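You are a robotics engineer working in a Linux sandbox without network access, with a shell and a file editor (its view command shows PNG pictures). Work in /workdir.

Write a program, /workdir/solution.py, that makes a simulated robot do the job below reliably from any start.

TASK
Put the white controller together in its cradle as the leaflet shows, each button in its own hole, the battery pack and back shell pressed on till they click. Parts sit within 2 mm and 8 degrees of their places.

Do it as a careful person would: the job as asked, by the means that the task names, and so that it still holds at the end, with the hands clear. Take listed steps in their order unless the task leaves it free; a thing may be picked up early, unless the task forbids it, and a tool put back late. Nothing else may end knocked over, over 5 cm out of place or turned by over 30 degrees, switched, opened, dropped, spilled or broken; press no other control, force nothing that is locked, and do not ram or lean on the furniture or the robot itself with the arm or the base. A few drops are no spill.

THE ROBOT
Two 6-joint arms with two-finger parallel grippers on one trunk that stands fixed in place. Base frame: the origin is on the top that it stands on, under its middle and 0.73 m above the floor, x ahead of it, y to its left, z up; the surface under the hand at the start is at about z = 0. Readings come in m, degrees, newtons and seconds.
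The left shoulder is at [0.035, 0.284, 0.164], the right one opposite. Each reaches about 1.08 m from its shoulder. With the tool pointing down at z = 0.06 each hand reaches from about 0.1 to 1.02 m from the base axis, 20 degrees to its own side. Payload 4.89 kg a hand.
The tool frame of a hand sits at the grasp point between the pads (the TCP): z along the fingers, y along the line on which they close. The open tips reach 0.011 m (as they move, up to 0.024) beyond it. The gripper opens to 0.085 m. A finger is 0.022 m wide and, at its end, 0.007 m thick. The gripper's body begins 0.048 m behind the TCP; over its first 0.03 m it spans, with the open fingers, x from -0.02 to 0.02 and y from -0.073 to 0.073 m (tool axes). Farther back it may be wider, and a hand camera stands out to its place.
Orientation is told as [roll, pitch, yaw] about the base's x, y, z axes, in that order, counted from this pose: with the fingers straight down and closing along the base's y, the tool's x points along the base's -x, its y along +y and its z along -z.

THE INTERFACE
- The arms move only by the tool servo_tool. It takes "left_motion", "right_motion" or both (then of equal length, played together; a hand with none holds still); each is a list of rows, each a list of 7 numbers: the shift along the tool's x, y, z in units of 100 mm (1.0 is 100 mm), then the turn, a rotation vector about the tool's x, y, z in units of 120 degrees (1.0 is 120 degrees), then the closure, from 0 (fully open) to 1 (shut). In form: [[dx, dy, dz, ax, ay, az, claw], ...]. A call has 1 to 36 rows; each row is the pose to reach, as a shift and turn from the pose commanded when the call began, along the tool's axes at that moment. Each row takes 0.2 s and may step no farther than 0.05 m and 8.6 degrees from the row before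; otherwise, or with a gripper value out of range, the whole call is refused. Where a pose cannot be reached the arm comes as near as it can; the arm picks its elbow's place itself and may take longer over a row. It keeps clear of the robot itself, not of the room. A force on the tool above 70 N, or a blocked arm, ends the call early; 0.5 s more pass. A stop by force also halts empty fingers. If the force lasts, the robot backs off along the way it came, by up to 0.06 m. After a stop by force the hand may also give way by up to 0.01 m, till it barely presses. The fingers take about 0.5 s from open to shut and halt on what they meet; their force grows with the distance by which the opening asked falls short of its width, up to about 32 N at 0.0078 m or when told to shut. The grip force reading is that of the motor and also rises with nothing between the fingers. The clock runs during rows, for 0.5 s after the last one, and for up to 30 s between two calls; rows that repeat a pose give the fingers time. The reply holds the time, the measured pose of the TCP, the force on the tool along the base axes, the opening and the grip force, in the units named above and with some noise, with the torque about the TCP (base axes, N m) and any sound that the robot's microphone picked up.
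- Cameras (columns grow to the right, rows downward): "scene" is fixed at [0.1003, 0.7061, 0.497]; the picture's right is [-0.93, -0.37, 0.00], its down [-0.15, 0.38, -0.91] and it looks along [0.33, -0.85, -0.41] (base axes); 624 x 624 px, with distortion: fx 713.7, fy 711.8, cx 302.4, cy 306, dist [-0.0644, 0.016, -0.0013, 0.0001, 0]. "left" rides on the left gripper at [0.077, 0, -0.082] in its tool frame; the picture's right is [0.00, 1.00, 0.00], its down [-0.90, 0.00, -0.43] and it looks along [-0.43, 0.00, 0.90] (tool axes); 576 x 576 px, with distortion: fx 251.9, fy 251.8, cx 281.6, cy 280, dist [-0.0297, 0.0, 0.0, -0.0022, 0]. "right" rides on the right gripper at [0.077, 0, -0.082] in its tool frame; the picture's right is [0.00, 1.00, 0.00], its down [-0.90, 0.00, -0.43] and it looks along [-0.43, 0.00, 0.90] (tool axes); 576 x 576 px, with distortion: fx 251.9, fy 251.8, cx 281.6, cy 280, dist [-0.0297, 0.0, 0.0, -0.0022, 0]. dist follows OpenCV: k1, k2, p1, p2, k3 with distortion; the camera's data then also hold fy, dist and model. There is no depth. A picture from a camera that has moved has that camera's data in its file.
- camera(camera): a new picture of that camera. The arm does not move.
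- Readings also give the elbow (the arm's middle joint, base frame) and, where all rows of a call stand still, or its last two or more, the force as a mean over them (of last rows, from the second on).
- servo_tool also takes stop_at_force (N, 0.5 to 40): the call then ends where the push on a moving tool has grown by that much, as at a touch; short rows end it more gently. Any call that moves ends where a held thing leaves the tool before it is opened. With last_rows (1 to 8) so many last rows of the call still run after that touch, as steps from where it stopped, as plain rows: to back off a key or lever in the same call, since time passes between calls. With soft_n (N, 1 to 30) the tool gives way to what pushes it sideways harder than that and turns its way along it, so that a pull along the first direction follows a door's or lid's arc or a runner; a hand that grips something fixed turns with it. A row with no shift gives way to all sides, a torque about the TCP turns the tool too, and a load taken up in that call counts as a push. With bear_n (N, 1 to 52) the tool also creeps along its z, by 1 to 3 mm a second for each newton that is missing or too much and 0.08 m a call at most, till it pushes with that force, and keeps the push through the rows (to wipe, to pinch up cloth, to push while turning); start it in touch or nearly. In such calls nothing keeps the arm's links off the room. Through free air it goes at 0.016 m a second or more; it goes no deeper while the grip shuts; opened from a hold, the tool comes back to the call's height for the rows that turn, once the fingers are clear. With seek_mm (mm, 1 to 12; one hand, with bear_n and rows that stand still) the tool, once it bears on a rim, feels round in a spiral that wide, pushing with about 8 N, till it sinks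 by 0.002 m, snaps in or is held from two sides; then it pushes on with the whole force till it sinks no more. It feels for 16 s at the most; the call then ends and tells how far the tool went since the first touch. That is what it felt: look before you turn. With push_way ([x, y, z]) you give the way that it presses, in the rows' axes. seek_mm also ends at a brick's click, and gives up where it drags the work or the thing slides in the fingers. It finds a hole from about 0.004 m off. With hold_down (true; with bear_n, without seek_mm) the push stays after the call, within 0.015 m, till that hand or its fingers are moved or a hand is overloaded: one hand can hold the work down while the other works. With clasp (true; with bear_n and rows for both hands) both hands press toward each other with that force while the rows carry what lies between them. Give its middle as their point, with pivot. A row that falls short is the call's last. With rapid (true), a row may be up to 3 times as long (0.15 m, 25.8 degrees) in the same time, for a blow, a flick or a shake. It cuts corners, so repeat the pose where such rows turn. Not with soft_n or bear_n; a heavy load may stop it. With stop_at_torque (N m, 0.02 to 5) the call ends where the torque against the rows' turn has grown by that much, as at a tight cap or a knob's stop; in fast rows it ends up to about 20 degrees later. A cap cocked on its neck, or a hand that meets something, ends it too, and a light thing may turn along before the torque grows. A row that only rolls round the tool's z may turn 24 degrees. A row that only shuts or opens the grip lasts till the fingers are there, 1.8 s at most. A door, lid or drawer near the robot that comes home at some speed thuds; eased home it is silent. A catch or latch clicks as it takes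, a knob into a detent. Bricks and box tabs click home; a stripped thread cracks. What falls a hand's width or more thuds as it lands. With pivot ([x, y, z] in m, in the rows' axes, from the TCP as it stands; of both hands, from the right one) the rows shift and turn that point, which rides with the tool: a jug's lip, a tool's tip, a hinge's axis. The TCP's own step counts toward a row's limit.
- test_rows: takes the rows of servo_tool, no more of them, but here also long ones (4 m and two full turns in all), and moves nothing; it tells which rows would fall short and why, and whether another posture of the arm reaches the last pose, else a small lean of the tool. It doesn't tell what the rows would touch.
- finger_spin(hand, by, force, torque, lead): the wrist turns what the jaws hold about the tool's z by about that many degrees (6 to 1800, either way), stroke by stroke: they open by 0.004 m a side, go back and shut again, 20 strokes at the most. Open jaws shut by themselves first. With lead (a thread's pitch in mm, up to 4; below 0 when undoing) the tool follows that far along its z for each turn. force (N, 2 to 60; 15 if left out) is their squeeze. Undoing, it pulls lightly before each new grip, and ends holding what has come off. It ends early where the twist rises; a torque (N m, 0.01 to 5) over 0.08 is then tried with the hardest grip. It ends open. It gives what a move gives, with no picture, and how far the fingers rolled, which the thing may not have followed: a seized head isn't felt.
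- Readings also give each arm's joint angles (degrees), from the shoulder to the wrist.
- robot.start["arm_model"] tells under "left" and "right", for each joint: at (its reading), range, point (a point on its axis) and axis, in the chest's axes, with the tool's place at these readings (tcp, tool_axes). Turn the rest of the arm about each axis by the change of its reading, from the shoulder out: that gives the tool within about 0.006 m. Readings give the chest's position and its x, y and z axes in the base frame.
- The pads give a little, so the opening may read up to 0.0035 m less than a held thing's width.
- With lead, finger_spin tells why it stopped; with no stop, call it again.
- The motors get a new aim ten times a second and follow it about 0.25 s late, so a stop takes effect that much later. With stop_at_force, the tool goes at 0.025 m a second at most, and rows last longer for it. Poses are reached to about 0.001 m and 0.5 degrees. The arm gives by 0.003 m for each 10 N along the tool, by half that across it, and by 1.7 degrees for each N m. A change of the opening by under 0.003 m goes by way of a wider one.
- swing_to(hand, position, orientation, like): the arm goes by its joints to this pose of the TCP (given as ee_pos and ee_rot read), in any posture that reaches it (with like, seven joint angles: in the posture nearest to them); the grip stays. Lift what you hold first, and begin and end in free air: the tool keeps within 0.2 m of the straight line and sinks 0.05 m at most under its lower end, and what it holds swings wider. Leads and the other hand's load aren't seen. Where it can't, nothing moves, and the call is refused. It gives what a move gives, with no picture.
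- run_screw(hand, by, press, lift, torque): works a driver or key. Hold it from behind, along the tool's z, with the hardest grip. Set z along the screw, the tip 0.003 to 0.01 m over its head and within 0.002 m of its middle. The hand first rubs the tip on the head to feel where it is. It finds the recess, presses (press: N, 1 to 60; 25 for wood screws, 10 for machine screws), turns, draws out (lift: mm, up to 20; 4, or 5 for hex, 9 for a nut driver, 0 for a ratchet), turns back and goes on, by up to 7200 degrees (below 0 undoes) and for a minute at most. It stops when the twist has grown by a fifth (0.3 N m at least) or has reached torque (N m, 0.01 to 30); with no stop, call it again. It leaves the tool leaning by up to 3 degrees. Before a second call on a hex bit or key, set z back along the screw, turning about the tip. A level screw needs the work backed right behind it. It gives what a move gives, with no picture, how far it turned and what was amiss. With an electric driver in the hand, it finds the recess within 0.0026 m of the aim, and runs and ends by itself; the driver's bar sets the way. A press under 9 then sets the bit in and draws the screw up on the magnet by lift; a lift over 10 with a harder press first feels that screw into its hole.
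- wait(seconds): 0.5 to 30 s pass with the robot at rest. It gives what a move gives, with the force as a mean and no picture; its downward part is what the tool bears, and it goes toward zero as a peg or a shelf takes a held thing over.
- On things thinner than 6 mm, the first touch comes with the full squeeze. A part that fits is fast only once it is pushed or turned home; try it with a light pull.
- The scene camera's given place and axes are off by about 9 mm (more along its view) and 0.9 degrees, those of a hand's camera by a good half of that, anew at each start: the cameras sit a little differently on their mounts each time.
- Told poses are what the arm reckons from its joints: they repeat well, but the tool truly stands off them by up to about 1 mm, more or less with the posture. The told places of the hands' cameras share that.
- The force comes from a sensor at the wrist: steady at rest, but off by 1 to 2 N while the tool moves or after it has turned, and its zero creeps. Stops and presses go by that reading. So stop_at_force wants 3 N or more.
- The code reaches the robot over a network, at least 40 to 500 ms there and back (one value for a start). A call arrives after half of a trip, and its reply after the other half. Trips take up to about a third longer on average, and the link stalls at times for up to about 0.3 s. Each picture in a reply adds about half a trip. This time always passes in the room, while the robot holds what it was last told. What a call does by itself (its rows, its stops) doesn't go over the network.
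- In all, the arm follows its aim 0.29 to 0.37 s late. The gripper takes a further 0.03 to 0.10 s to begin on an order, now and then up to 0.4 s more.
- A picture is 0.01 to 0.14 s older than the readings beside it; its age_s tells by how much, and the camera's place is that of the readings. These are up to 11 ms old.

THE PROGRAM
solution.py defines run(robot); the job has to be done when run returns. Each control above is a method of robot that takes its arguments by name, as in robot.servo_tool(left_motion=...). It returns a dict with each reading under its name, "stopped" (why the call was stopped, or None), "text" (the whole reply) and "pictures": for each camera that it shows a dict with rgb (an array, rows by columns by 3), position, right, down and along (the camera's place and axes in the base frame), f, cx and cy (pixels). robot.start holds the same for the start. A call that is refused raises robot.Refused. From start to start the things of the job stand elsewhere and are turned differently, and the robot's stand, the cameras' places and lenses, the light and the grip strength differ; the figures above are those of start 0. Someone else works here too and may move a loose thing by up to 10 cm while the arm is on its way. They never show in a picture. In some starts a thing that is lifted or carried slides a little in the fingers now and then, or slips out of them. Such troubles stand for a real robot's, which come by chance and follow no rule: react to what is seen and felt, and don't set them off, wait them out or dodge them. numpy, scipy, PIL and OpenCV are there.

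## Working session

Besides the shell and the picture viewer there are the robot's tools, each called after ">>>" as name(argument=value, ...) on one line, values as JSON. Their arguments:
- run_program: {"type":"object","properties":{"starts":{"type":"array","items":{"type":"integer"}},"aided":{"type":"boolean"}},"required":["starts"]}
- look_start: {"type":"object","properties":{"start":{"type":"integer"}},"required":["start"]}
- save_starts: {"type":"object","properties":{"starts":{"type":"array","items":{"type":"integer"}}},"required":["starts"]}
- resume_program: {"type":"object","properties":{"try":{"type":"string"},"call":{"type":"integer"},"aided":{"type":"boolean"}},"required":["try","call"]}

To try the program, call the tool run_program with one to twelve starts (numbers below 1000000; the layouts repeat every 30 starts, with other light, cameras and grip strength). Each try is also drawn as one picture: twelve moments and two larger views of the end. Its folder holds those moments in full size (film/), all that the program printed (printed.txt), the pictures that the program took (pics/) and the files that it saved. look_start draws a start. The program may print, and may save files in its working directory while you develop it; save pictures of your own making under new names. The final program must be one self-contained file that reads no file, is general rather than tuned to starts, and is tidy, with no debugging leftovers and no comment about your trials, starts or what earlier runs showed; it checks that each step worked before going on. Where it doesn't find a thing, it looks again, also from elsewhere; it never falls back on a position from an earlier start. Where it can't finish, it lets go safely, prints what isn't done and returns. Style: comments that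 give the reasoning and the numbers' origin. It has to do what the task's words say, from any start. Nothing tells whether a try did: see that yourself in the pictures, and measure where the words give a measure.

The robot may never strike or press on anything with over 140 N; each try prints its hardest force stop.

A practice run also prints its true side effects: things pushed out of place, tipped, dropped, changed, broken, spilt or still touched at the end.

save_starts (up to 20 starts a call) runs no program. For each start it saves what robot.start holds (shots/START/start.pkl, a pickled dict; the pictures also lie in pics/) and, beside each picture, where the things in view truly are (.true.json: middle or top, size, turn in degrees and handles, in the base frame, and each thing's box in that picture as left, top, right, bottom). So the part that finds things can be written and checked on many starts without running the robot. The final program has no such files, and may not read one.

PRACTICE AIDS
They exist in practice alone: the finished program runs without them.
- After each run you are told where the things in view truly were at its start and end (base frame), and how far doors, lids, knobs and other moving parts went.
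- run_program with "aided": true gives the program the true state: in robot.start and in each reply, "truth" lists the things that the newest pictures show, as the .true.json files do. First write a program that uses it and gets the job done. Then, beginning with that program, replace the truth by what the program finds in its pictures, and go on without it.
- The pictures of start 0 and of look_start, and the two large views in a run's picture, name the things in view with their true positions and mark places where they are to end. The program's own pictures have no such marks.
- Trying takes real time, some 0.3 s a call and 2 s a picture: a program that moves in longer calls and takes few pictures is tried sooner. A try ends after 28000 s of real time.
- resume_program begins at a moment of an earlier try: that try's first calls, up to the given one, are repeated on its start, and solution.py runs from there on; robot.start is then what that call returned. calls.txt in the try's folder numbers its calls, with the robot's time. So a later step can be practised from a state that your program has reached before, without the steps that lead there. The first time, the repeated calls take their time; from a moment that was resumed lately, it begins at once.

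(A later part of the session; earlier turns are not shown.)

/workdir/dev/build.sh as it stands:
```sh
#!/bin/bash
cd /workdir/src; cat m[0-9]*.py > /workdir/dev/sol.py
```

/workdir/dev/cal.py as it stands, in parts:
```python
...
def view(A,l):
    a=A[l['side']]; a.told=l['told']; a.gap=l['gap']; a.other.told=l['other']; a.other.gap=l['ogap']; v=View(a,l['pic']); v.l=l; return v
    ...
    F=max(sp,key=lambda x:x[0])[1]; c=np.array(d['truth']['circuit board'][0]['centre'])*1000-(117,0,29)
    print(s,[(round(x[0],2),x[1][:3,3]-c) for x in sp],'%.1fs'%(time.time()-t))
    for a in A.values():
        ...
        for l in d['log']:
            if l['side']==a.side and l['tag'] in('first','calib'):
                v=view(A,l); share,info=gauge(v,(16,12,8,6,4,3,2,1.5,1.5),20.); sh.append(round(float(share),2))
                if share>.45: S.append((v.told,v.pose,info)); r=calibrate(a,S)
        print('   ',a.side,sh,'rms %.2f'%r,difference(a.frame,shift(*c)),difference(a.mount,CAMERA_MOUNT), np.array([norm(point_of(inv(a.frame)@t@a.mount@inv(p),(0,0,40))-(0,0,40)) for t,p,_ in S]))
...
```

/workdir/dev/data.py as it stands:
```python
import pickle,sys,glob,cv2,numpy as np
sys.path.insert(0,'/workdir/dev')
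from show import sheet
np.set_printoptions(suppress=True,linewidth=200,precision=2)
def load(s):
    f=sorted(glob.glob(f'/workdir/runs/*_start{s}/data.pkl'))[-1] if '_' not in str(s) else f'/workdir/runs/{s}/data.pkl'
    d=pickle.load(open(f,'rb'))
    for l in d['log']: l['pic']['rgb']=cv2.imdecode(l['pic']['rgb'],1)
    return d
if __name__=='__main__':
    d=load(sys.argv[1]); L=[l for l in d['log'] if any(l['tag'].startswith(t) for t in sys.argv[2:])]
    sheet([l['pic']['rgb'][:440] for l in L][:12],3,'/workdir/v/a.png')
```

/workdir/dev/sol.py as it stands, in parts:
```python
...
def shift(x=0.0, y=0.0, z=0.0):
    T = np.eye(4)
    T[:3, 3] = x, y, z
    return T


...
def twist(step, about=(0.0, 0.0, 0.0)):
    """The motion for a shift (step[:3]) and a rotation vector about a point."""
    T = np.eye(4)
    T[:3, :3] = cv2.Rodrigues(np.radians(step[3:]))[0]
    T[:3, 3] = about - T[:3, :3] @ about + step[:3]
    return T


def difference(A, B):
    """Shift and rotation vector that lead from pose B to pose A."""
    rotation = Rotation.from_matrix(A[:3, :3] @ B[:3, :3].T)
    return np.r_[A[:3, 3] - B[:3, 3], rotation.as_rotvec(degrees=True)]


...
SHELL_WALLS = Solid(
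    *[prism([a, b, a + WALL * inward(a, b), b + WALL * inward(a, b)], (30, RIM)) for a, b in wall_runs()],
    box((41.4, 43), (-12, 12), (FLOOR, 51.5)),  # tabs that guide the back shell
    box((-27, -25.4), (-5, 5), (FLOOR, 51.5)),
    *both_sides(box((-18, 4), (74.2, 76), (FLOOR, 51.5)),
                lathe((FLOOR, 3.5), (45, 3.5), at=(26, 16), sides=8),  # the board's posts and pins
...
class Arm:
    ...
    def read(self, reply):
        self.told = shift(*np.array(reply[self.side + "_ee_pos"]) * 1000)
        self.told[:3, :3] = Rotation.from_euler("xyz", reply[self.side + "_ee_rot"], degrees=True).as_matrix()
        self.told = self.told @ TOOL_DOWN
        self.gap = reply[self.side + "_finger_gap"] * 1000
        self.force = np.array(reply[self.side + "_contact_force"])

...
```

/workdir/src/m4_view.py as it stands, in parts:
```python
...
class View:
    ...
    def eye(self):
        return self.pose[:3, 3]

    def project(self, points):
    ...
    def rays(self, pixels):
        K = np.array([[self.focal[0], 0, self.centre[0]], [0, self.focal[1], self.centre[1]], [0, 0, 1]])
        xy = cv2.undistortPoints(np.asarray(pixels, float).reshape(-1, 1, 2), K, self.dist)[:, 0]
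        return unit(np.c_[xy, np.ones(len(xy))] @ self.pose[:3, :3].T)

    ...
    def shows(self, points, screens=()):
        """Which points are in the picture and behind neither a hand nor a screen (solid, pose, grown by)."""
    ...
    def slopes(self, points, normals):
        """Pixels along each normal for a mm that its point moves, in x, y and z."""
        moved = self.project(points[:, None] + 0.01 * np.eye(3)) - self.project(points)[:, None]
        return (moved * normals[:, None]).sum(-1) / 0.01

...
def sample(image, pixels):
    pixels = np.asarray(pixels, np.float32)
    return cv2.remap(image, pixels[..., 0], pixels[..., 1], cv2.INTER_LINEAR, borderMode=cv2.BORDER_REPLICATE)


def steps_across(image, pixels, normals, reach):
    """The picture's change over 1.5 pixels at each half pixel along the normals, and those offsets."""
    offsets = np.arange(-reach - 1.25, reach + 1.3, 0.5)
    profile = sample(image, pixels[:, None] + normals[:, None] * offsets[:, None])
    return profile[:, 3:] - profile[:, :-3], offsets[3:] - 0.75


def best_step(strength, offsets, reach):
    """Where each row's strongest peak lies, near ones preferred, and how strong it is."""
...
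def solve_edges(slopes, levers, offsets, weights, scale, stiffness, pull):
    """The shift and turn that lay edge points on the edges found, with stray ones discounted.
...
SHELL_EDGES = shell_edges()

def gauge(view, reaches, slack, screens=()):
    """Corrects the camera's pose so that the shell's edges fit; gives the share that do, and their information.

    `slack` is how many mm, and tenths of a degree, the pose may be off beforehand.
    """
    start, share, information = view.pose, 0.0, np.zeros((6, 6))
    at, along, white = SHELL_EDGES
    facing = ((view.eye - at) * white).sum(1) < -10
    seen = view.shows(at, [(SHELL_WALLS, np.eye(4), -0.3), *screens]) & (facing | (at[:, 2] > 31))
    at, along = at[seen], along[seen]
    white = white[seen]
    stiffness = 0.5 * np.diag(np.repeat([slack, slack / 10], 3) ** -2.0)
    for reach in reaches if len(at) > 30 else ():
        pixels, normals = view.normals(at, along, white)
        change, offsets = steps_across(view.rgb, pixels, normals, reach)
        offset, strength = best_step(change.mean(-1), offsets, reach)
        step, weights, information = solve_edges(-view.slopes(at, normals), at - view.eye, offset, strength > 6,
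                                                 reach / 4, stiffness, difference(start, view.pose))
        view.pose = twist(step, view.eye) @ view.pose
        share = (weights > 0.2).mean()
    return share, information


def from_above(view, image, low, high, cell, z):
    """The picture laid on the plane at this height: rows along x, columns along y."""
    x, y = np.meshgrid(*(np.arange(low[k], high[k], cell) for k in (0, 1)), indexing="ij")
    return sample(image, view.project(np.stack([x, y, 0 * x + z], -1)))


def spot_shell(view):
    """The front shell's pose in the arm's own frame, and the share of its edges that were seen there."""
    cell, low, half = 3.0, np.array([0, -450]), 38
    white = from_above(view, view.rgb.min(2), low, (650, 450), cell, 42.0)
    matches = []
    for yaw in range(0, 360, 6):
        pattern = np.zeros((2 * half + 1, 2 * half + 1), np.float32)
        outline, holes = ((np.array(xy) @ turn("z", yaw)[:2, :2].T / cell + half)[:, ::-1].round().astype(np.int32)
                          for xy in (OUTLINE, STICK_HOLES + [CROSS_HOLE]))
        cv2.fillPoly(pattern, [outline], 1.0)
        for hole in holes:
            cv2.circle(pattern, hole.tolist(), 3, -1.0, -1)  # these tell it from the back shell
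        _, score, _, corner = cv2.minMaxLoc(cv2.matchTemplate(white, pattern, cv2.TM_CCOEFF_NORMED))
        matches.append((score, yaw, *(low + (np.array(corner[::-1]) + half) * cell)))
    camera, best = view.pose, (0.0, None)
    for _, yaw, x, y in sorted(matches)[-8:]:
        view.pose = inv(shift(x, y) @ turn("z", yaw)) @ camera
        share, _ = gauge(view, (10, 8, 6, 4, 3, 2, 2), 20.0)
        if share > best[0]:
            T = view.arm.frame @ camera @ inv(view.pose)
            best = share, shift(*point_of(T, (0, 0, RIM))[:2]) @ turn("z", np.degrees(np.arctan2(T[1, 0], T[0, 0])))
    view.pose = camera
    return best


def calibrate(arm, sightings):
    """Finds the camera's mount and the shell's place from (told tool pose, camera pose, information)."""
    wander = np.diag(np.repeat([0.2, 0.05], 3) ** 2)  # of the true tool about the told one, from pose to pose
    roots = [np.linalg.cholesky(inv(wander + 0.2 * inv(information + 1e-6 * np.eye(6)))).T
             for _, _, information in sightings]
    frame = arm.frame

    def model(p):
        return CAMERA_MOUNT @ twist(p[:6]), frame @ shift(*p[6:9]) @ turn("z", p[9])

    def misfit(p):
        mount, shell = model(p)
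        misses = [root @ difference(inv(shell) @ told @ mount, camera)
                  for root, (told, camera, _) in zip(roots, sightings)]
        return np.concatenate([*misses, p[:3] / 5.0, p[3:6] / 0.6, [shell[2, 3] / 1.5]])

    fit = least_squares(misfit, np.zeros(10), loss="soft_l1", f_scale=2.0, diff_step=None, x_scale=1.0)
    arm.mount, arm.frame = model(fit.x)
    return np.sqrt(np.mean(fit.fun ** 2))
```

```bash
cd /workdir/src; python - <<'E'
s=open('m4_view.py').read()
a=s.index("def gauge("); b=s.index("def from_above(")
s=s[:a]+'''def swivel_onto(view, at, along, white, reach):
    """Turns the camera by the shift, of up to so many pixels, that suits the edges best."""
    grey = cv2.GaussianBlur(view.rgb.mean(2), (0, 0), 1.0)
    slope = np.dstack(np.gradient(grey)[::-1])
    pixels, normals = view.normals(at, along, white)
    shifts = np.array(list(product(np.arange(-reach, reach + 1, 1.5), repeat=2)))
    rises = (sample(slope, pixels[:, None] + shifts) * normals[:, None]).sum(-1)
    old, new = view.rays(pixels.mean(0) + [(0, 0), shifts[np.tanh(rises / 6).sum(0).argmax()]])
    view.pose = twist(np.r_[0, 0, 0, np.degrees(np.cross(new, old))], view.eye) @ view.pose


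def gauge(view, slack, screens=()):
    """Corrects the camera's pose so that the shell's edges fit; gives the share that do, and their information.

    `slack` is how many mm, and tenths of a degree, the pose may be off beforehand.
    """
    start, share, information = view.pose, 0.0, np.zeros((6, 6))
    at, _, white = SHELL_EDGES
    facing = ((view.eye - at) * white).sum(1) < -10  # a wall's lower edge shows from outside only
    at, along, white = SHELL_EDGES[:, view.shows(at, [(SHELL_WALLS, np.eye(4), -0.3), *screens])
                                   & (facing | (at[:, 2] > 31))]
    if len(at) < 60:
        return share, information
    if slack > 2:
        swivel_onto(view, at[::2], along[::2], white[::2], 2 * slack)
    stiffness = 0.5 * np.diag(np.repeat([slack, slack / 10], 3) ** -2.0)
    for reach in (6, 5, 4, 3, 2.5, 2.5, 2.5) if slack > 2 else (3, 2.5, 2.5):
        pixels, normals = view.normals(at, along, white)
        change, offsets = steps_across(view.rgb, pixels, normals, reach)
        offset, strength = best_step(change.mean(-1), offsets, reach)
        step, _, information = solve_edges(-view.slopes(at, normals), at - view.eye, offset, strength > 5,
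                                           reach / 2, stiffness, difference(start, view.pose))
        view.pose = twist(step, view.eye) @ view.pose
        share = ((abs(offset) < 1) & (strength > 5)).mean()
    return share, information


'''+s[b:]
s=s.replace("gauge(view, (10, 8, 6, 4, 3, 2, 2), 20.0)","gauge(view, 8.0)").replace(", diff_step=None, x_scale=1.0","")
open('m4_view.py','w').write(s)
s=open('../dev/cal.py').read().replace("gauge(v,(16,12,8,6,4,3,2,1.5,1.5),20.)","gauge(v,20.)").replace("round(x[0],2)","round(float(x[0]),2)").replace("in('first','calib')","in('calib',)").replace("share>.45","share>.55")
open('../dev/cal.py','w').write(s)
E
../dev/build.sh; cd ../dev; python cal.py; python data.py 13 calib cross
```

```text
0 [(0.95, array([-3.22, -1.03,  0.  ])), (0.87, array([-1.4 ,  4.11,  0.  ]))] 0.6s
    left [0.99, 0.57, 0.9, 0.88] rms 2.53 [-0.37  1.63 -0.58  0.    0.    0.05] [-1.74  2.93 -0.78  0.23 -0.43  0.33] [0.45 0.88 1.49 0.2 ]
    right [0.98, 0.84, 0.92, 0.91] rms 0.44 [ 0.54 -0.37  0.28  0.    0.   -0.31] [-0.88 -4.89 -0.71  0.04 -0.24  0.13] [0.06 0.06 0.18 0.18]
1 [(0.98, array([ 3.82, -1.3 ,  0.  ])), (0.39, array([  59.51, -198.23,    0.  ]))] 0.6s
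    left [0.97, 0.94, 0.9, 0.83] rms 0.75 [ 0.07 -0.02 -0.08  0.    0.   -0.02] [ 3.05  0.47  3.22 -0.06 -0.01  0.05] [0.22 0.12 0.23 0.16]
    right [0.75, 0.46, 0.41, 0.93] rms 0.79 [-0.01  0.11  0.08  0.    0.   -0.43] [-4.35 -1.73  2.41  0.61 -0.2   0.7 ] [0.21 0.21]
2 [(0.95, array([ 0.65, -3.8 ,  0.  ])), (0.95, array([-7.71, -0.51,  0.  ]))] 0.6s
    left [0.69, 0.92, 0.99, 0.95] rms 0.68 [0.09 0.37 0.79 0.   0.   0.28] [-1.29  4.15 -6.94  0.04  0.23 -0.02] [0.18 0.16 0.2  0.2 ]
    right [0.97, 0.92, 0.94, 0.93] rms 0.67 [ 0.15 -0.15 -0.98  0.    0.    0.03] [-3.23  0.96 -6.81  0.28 -0.73 -0.42] [0.14 0.28 0.12 0.15]
3 [(0.88, array([-0.83, -2.24,  0.  ])), (0.95, array([-7.28,  1.32,  0.  ]))] 0.6s
    left [0.98, 0.85, 0.95, 0.94] rms 0.59 [0.02 0.19 0.51 0.   0.   0.21] [-1.35  1.96 -2.24  0.01  0.05 -0.15] [0.28 0.18 0.09 0.16]
    right [0.99, 0.89, 0.94, 0.93] rms 0.69 [-0.11  0.1   0.16  0.    0.   -0.17] [-3.6   0.19  3.92  0.2  -0.62  0.43] [0.11 0.03 0.36 0.26]
4 [(0.92, array([0.37, 1.42, 0.  ])), (0.87, array([ 0.55, -0.45,  0.  ]))] 0.6s
    left [0.56, 0.92, 0.98, 0.96] rms 1.84 [ 0.01 -0.11 -0.65  0.    0.   -0.71] [ 0.44 -1.32  7.2   0.49 -0.09  0.31] [1.15 0.38 0.12 0.16]
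    right [0.98, 0.98, 0.91, 0.83] rms 0.68 [-0.13  0.02 -0.33  0.    0.   -0.02] [-0.97 -1.16 -5.26 -0.24  0.23 -0.18] [0.18 0.2  0.1  0.11]
10 [(0.95, array([0.75, 2.08, 0.  ])), (0.89, array([ 0.92, -4.75,  0.  ]))] 0.6s
    left [0.99, 0.97, 0.91, 0.85] rms 0.71 [-0.23  0.34 -0.68  0.    0.   -0.09] [-0.24 -1.63 -3.33 -0.01 -0.05  0.49] [0.08 0.13 0.13 0.1 ]
    right [0.99, 0.9, 0.96, 0.93] rms 1.01 [ 0.45  0.26 -0.35  0.    0.   -0.13] [-1.84  1.68 -1.65 -0.43  0.41 -0.11] [0.21 0.31 0.19 0.22]
11 [(0.94, array([ 7.77, -1.48,  0.  ])), (0.81, array([-2.12, -3.55,  0.  ]))] 0.6s
    left [0.97, 0.89, 0.98, 0.95] rms 0.69 [ 0.07  0.42 -0.06  0.    0.   -0.02] [ 2.3   2.09 -4.81 -0.2   0.59  0.78] [0.07 0.26 0.08 0.21]
    right [0.93, 0.81, 0.91, 0.9] rms 0.59 [ 0.11 -0.09 -0.16  0.    0.   -0.28] [-2.08  1.33 -1.75 -0.13 -0.13 -0.09] [0.12 0.12 0.17 0.11]
12 [(0.98, array([ 2.08, -0.41,  0.  ])), (0.98, array([ 2.29, -1.15,  0.  ]))] 0.6s
    left [0.98, 0.97, 0.93, 0.89] rms 0.36 [-0.11  0.1   0.35  0.    0.    0.04] [ 1.94  0.8  -0.93  0.21  0.08  0.02] [0.11 0.1  0.13 0.07]
    right [0.97, 0.19, 0.93, 0.89] rms 0.43 [ 0.21 -0.11  0.01  0.    0.   -0.02] [ 3.55  1.43  3.9   0.12 -0.51 -0.23] [0.13 0.13 0.26]
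13 [(0.95, array([-9.86, -7.82,  0.  ])), (0.8, array([-0.57, -7.34,  0.  ]))] 0.5s
    left [0.38, 0.43, 0.27, 0.29] rms 0.43 [-9.86 -7.82  0.    0.    0.   -0.15] [0. 0. 0. 0. 0. 0.] []
    right [0.96, 0.31, 0.42, 0.89] rms 0.66 [-1.05 -0.6  -0.07  0.    0.    0.57] [ 5.06  3.37 -2.46 -0.71 -0.65 -0.47] [0.17 0.16]
16 [(0.96, array([-2.3 , -1.01,  0.  ])), (0.78, array([-3.22, -1.73,  0.  ]))] 0.6s
    left [0.99, 0.94, 0.96, 0.95] rms 0.82 [-0.52 -0.27 -0.31  0.    0.    0.15] [-0.51  0.62 -3.51  0.28  0.   -0.5 ] [0.15 0.24 0.16 0.15]
    right [0.38, 0.38, 0.36, 0.9] rms 0.60 [-7.18 -1.34 -0.75  0.    0.    0.24] [-4.33 -0.03 -8.88 -0.27 -0.34  0.12] [0.02]
18 [(0.98, array([-1.66, -0.78,  0.  ])), (0.97, array([-7.51, -1.94,  0.  ]))] 0.6s
    left [0.4, 0.75, 0.98, 0.94] rms 0.69 [ 0.01 -0.06 -0.47  0.    0.   -0.22] [ 2.2   0.11 -8.92  0.11 -0.2  -0.14] [0.17 0.26 0.14]
    right [0.97, 0.46, 0.92, 0.86] rms 0.68 [-0.05  0.1   0.47  0.    0.   -0.04] [-4.12  2.22 -0.97  0.09 -0.79 -0.35] [0.21 0.13 0.16]
```

View /workdir/v/a.png

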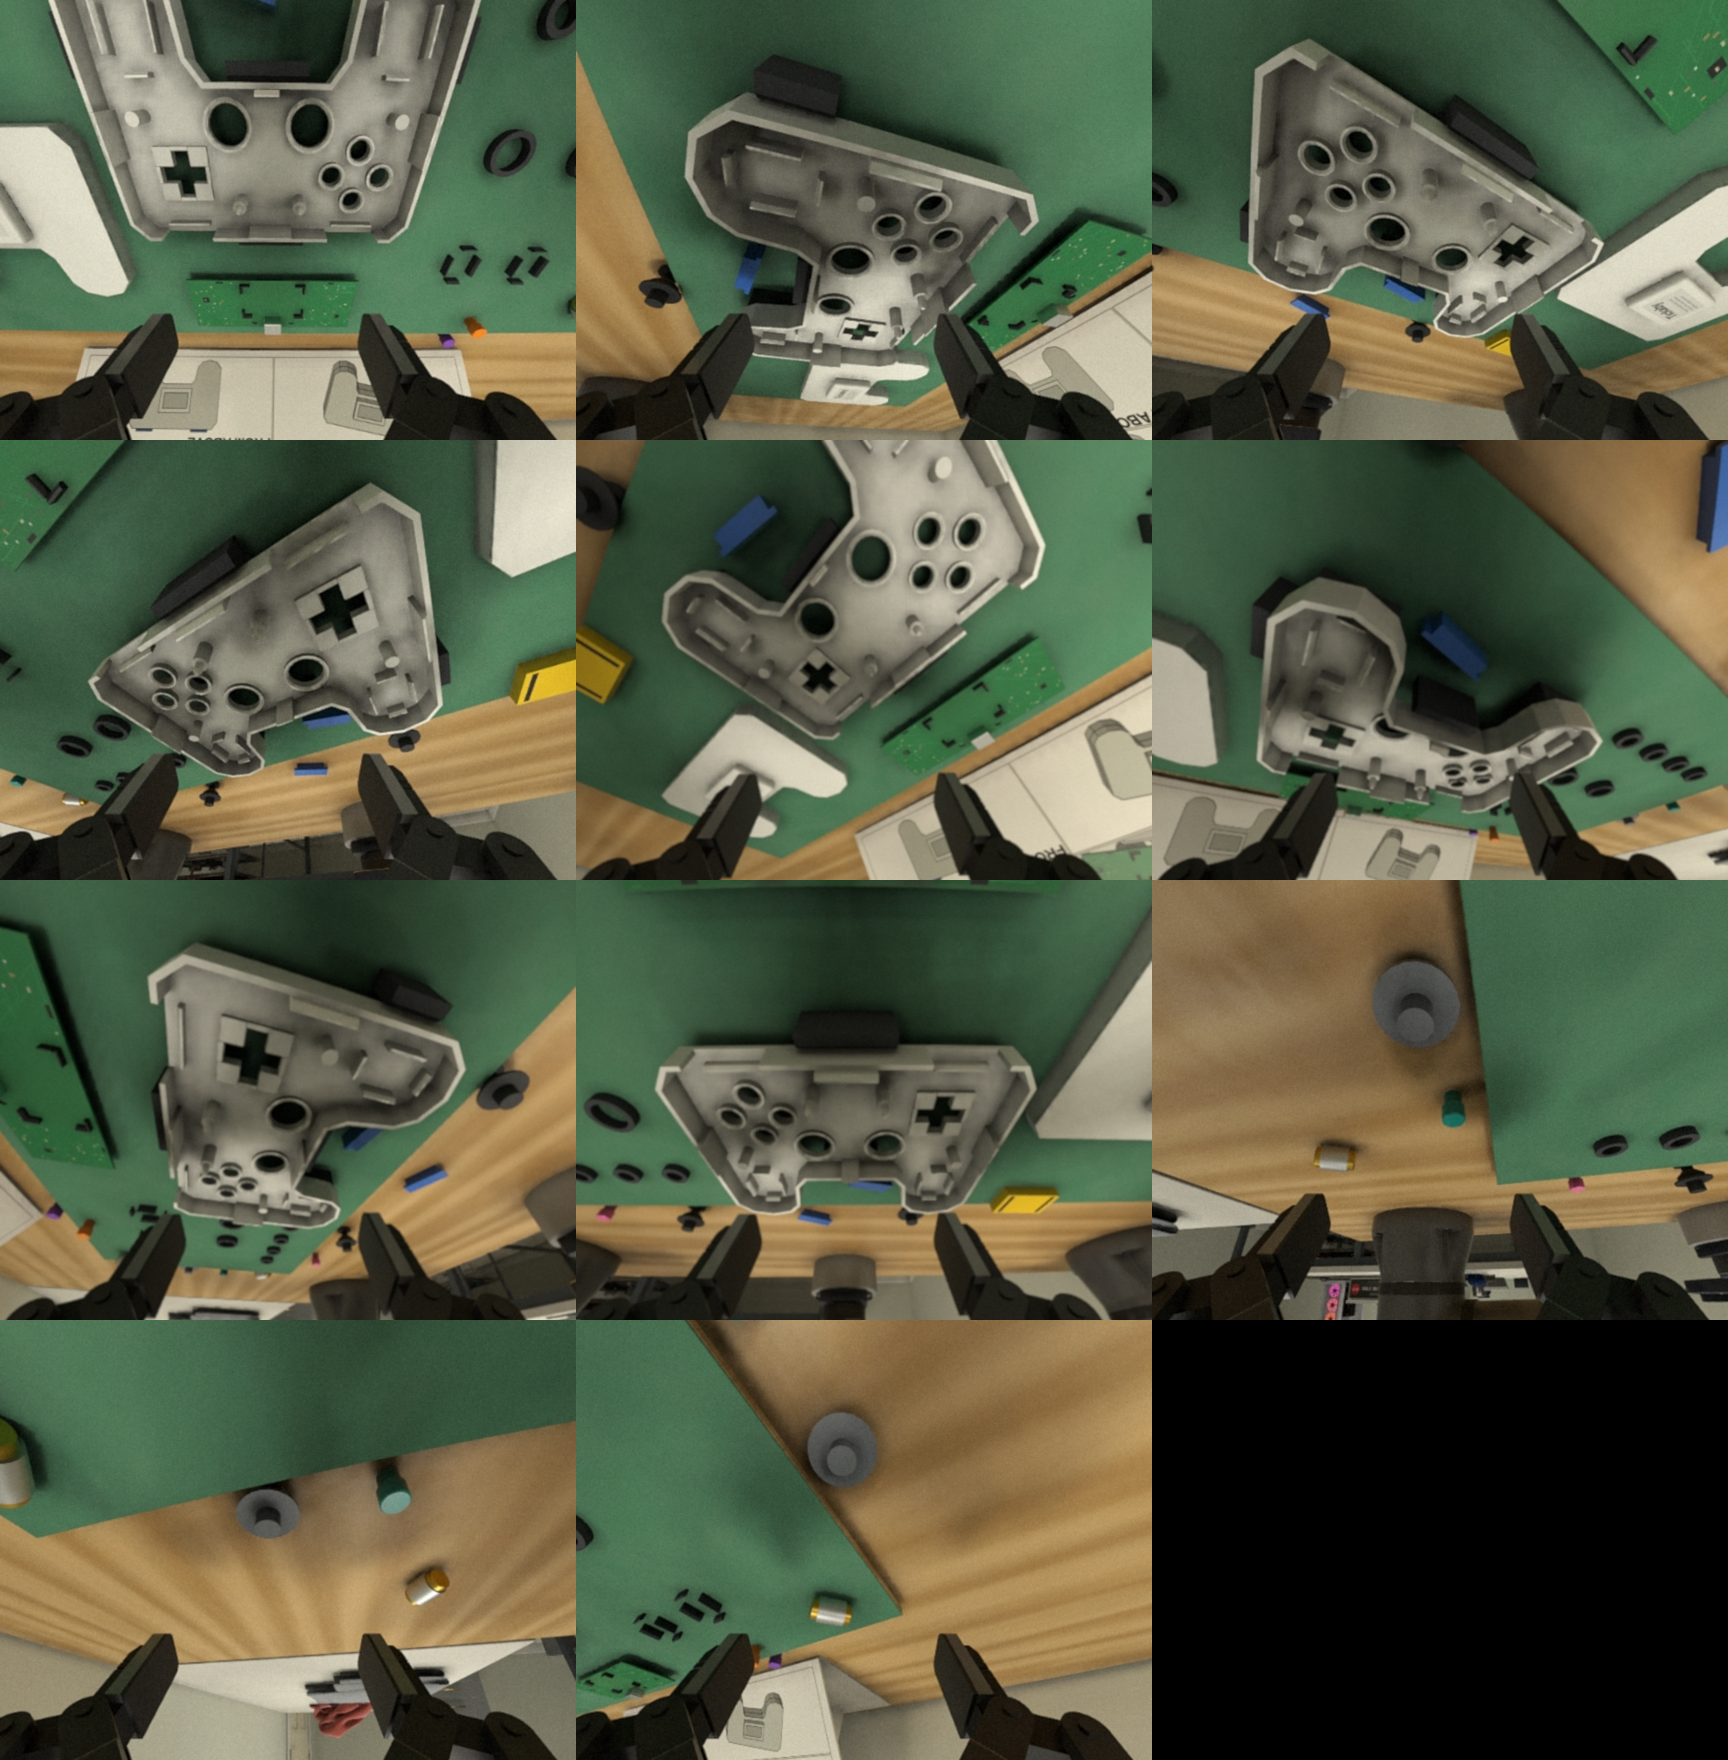

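```bash
cd /workdir/src; python - <<'E'
s=open('m4_view.py').read()
a=s.index("def swivel_onto("); b=s.index("def gauge(")
s=s[:a]+'''def slide_onto(view, at, along, white, slack):
    """Moves the camera by the shift, of up to so many mm, that suits the edges best."""
    slope = np.dstack(np.gradient(cv2.GaussianBlur(view.rgb.mean(2), (0, 0), 1.3))[::-1])
    _, normals = view.normals(at, along, white)
    shifts = np.array(list(product(np.arange(-slack, slack + 1, 2.0), repeat=3)))
    rises = (sample(slope, view.project(at[:, None] - shifts)) * normals[:, None]).sum(-1)
    view.pose = shift(*shifts[np.tanh(rises / 6).sum(0).argmax()]) @ view.pose


'''+s[b:]
s=s.replace("swivel_onto(view, at[::2], along[::2], white[::2], 2 * slack)","slide_onto(view, at[::4], along[::4], white[::4], slack)")
s=s.replace("(6, 5, 4, 3, 2.5, 2.5, 2.5)","(6, 5, 4, 3, 3, 2.5, 2.5, 2.5)")
open('m4_view.py','w').write(s)
s=open('../dev/cal.py').read().replace("gauge(v,20.)","gauge(v,24.)").replace("share>.55","share>.7")
open('../dev/cal.py','w').write(s)
E
../dev/build.sh; cd ../dev; time python cal.py | grep -v '^[0-9]'
```

```text
    left [0.99, 0.96, 0.9, 0.88] rms 0.50 [ 0.21  0.24 -0.19  0.    0.   -0.04] [-2.94  2.23 -0.75  0.25 -0.38  0.39] [0.14 0.16 0.23 0.26]
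    right [0.98, 0.84, 0.92, 0.91] rms 0.44 [ 0.54 -0.37  0.3   0.    0.   -0.32] [-0.89 -4.89 -0.73  0.04 -0.24  0.14] [0.06 0.06 0.18 0.17]
    left [0.97, 0.94, 0.9, 0.83] rms 0.75 [ 0.06 -0.02 -0.08  0.    0.   -0.03] [ 3.06  0.48  3.22 -0.06 -0.01  0.05] [0.22 0.12 0.23 0.16]
    right [0.95, 0.89, 0.94, 0.93] rms 1.26 [-0.01 -0.01  0.3   0.    0.   -0.18] [-4.42 -1.87  2.3   0.58 -0.18  0.47] [0.33 0.4  0.41 0.12]
    left [0.98, 0.92, 0.99, 0.95] rms 0.74 [ 0.07  0.3   0.7   0.    0.   -0.04] [-1.29  4.73 -6.86  0.2   0.23  0.29] [0.19 0.19 0.17 0.23]
    right [0.97, 0.92, 0.94, 0.93] rms 0.67 [ 0.15 -0.15 -0.98  0.    0.    0.03] [-3.23  0.96 -6.8   0.28 -0.73 -0.42] [0.14 0.28 0.12 0.15]
    left [0.98, 0.85, 0.95, 0.94] rms 0.59 [0.02 0.19 0.51 0.   0.   0.21] [-1.35  1.96 -2.24  0.01  0.05 -0.15] [0.28 0.18 0.09 0.16]
    right [0.99, 0.89, 0.94, 0.93] rms 0.69 [-0.11  0.1   0.16  0.    0.   -0.17] [-3.6   0.19  3.93  0.2  -0.62  0.43] [0.11 0.03 0.36 0.26]
    left [0.97, 0.92, 0.98, 0.96] rms 0.65 [ 0.04 -0.04  0.26  0.    0.   -0.16] [ 0.07 -2.23  6.5   0.23 -0.11 -0.18] [0.15 0.17 0.11 0.06]
    right [0.98, 0.98, 0.91, 0.83] rms 0.69 [-0.13  0.02 -0.33  0.    0.   -0.01] [-0.97 -1.17 -5.26 -0.25  0.23 -0.18] [0.18 0.2  0.1  0.11]
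    left [0.99, 0.97, 0.91, 0.85] rms 0.72 [-0.23  0.34 -0.68  0.    0.   -0.09] [-0.24 -1.63 -3.33 -0.01 -0.05  0.49] [0.08 0.13 0.13 0.1 ]
    right [0.99, 0.9, 0.96, 0.93] rms 1.01 [ 0.45  0.26 -0.35  0.    0.   -0.13] [-1.84  1.67 -1.65 -0.43  0.41 -0.11] [0.21 0.31 0.19 0.22]
    left [0.97, 0.89, 0.98, 0.95] rms 0.69 [ 0.07  0.42 -0.06  0.    0.   -0.02] [ 2.3   2.1  -4.81 -0.2   0.59  0.78] [0.07 0.26 0.08 0.21]
    right [0.93, 0.81, 0.91, 0.89] rms 0.59 [ 0.11 -0.09 -0.17  0.    0.   -0.29] [-2.07  1.34 -1.74 -0.13 -0.13 -0.08] [0.12 0.12 0.17 0.11]
    left [0.98, 0.97, 0.93, 0.89] rms 0.36 [-0.11  0.1   0.35  0.    0.    0.04] [ 1.94  0.8  -0.93  0.21  0.08  0.02] [0.11 0.1  0.13 0.07]
    right [0.97, 0.99, 0.94, 0.89] rms 0.49 [ 0.17 -0.12  0.02  0.    0.   -0.04] [ 3.58  1.46  3.87  0.1  -0.51 -0.23] [0.09 0.16 0.14 0.27]
    left [0.98, 0.92, 0.97, 0.97] rms 0.77 [-0.13 -0.17  0.48  0.    0.   -0.17] [-5.31  6.3  -1.64 -0.05 -0.75 -0.01] [0.03 0.11 0.14 0.24]
    right [0.96, 0.81, 0.9, 0.9] rms 1.00 [-0.94 -0.44  0.16  0.    0.    0.16] [ 5.33  3.72 -2.53 -0.62 -0.78 -0.06] [0.32 0.06 0.21 0.1 ]
    left [0.99, 0.94, 0.96, 0.95] rms 0.82 [-0.52 -0.27 -0.31  0.    0.    0.15] [-0.51  0.62 -3.51  0.28  0.   -0.5 ] [0.15 0.24 0.16 0.15]
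    right [0.94, 0.77, 0.89, 0.9] rms 1.03 [-0.09 -0.05 -0.29  0.    0.   -0.26] [  2.29   1.45 -12.27  -0.06  -0.48   0.57] [0.25 0.17 0.16 0.16]
    left [0.99, 0.87, 0.96, 0.94] rms 0.89 [-0.01 -0.05  0.51  0.    0.    0.12] [ 1.69 -0.5  -9.9  -0.03 -0.18 -0.41] [0.27 0.11 0.22 0.24]
    right [0.97, 0.94, 0.9, 0.86] rms 0.68 [-0.1   0.19  0.4   0.    0.   -0.05] [-4.17  2.33 -0.88  0.12 -0.81 -0.33] [0.14 0.14 0.14 0.25]
real	0m40.825s
user	0m36.510s
sys	0m3.949s
```

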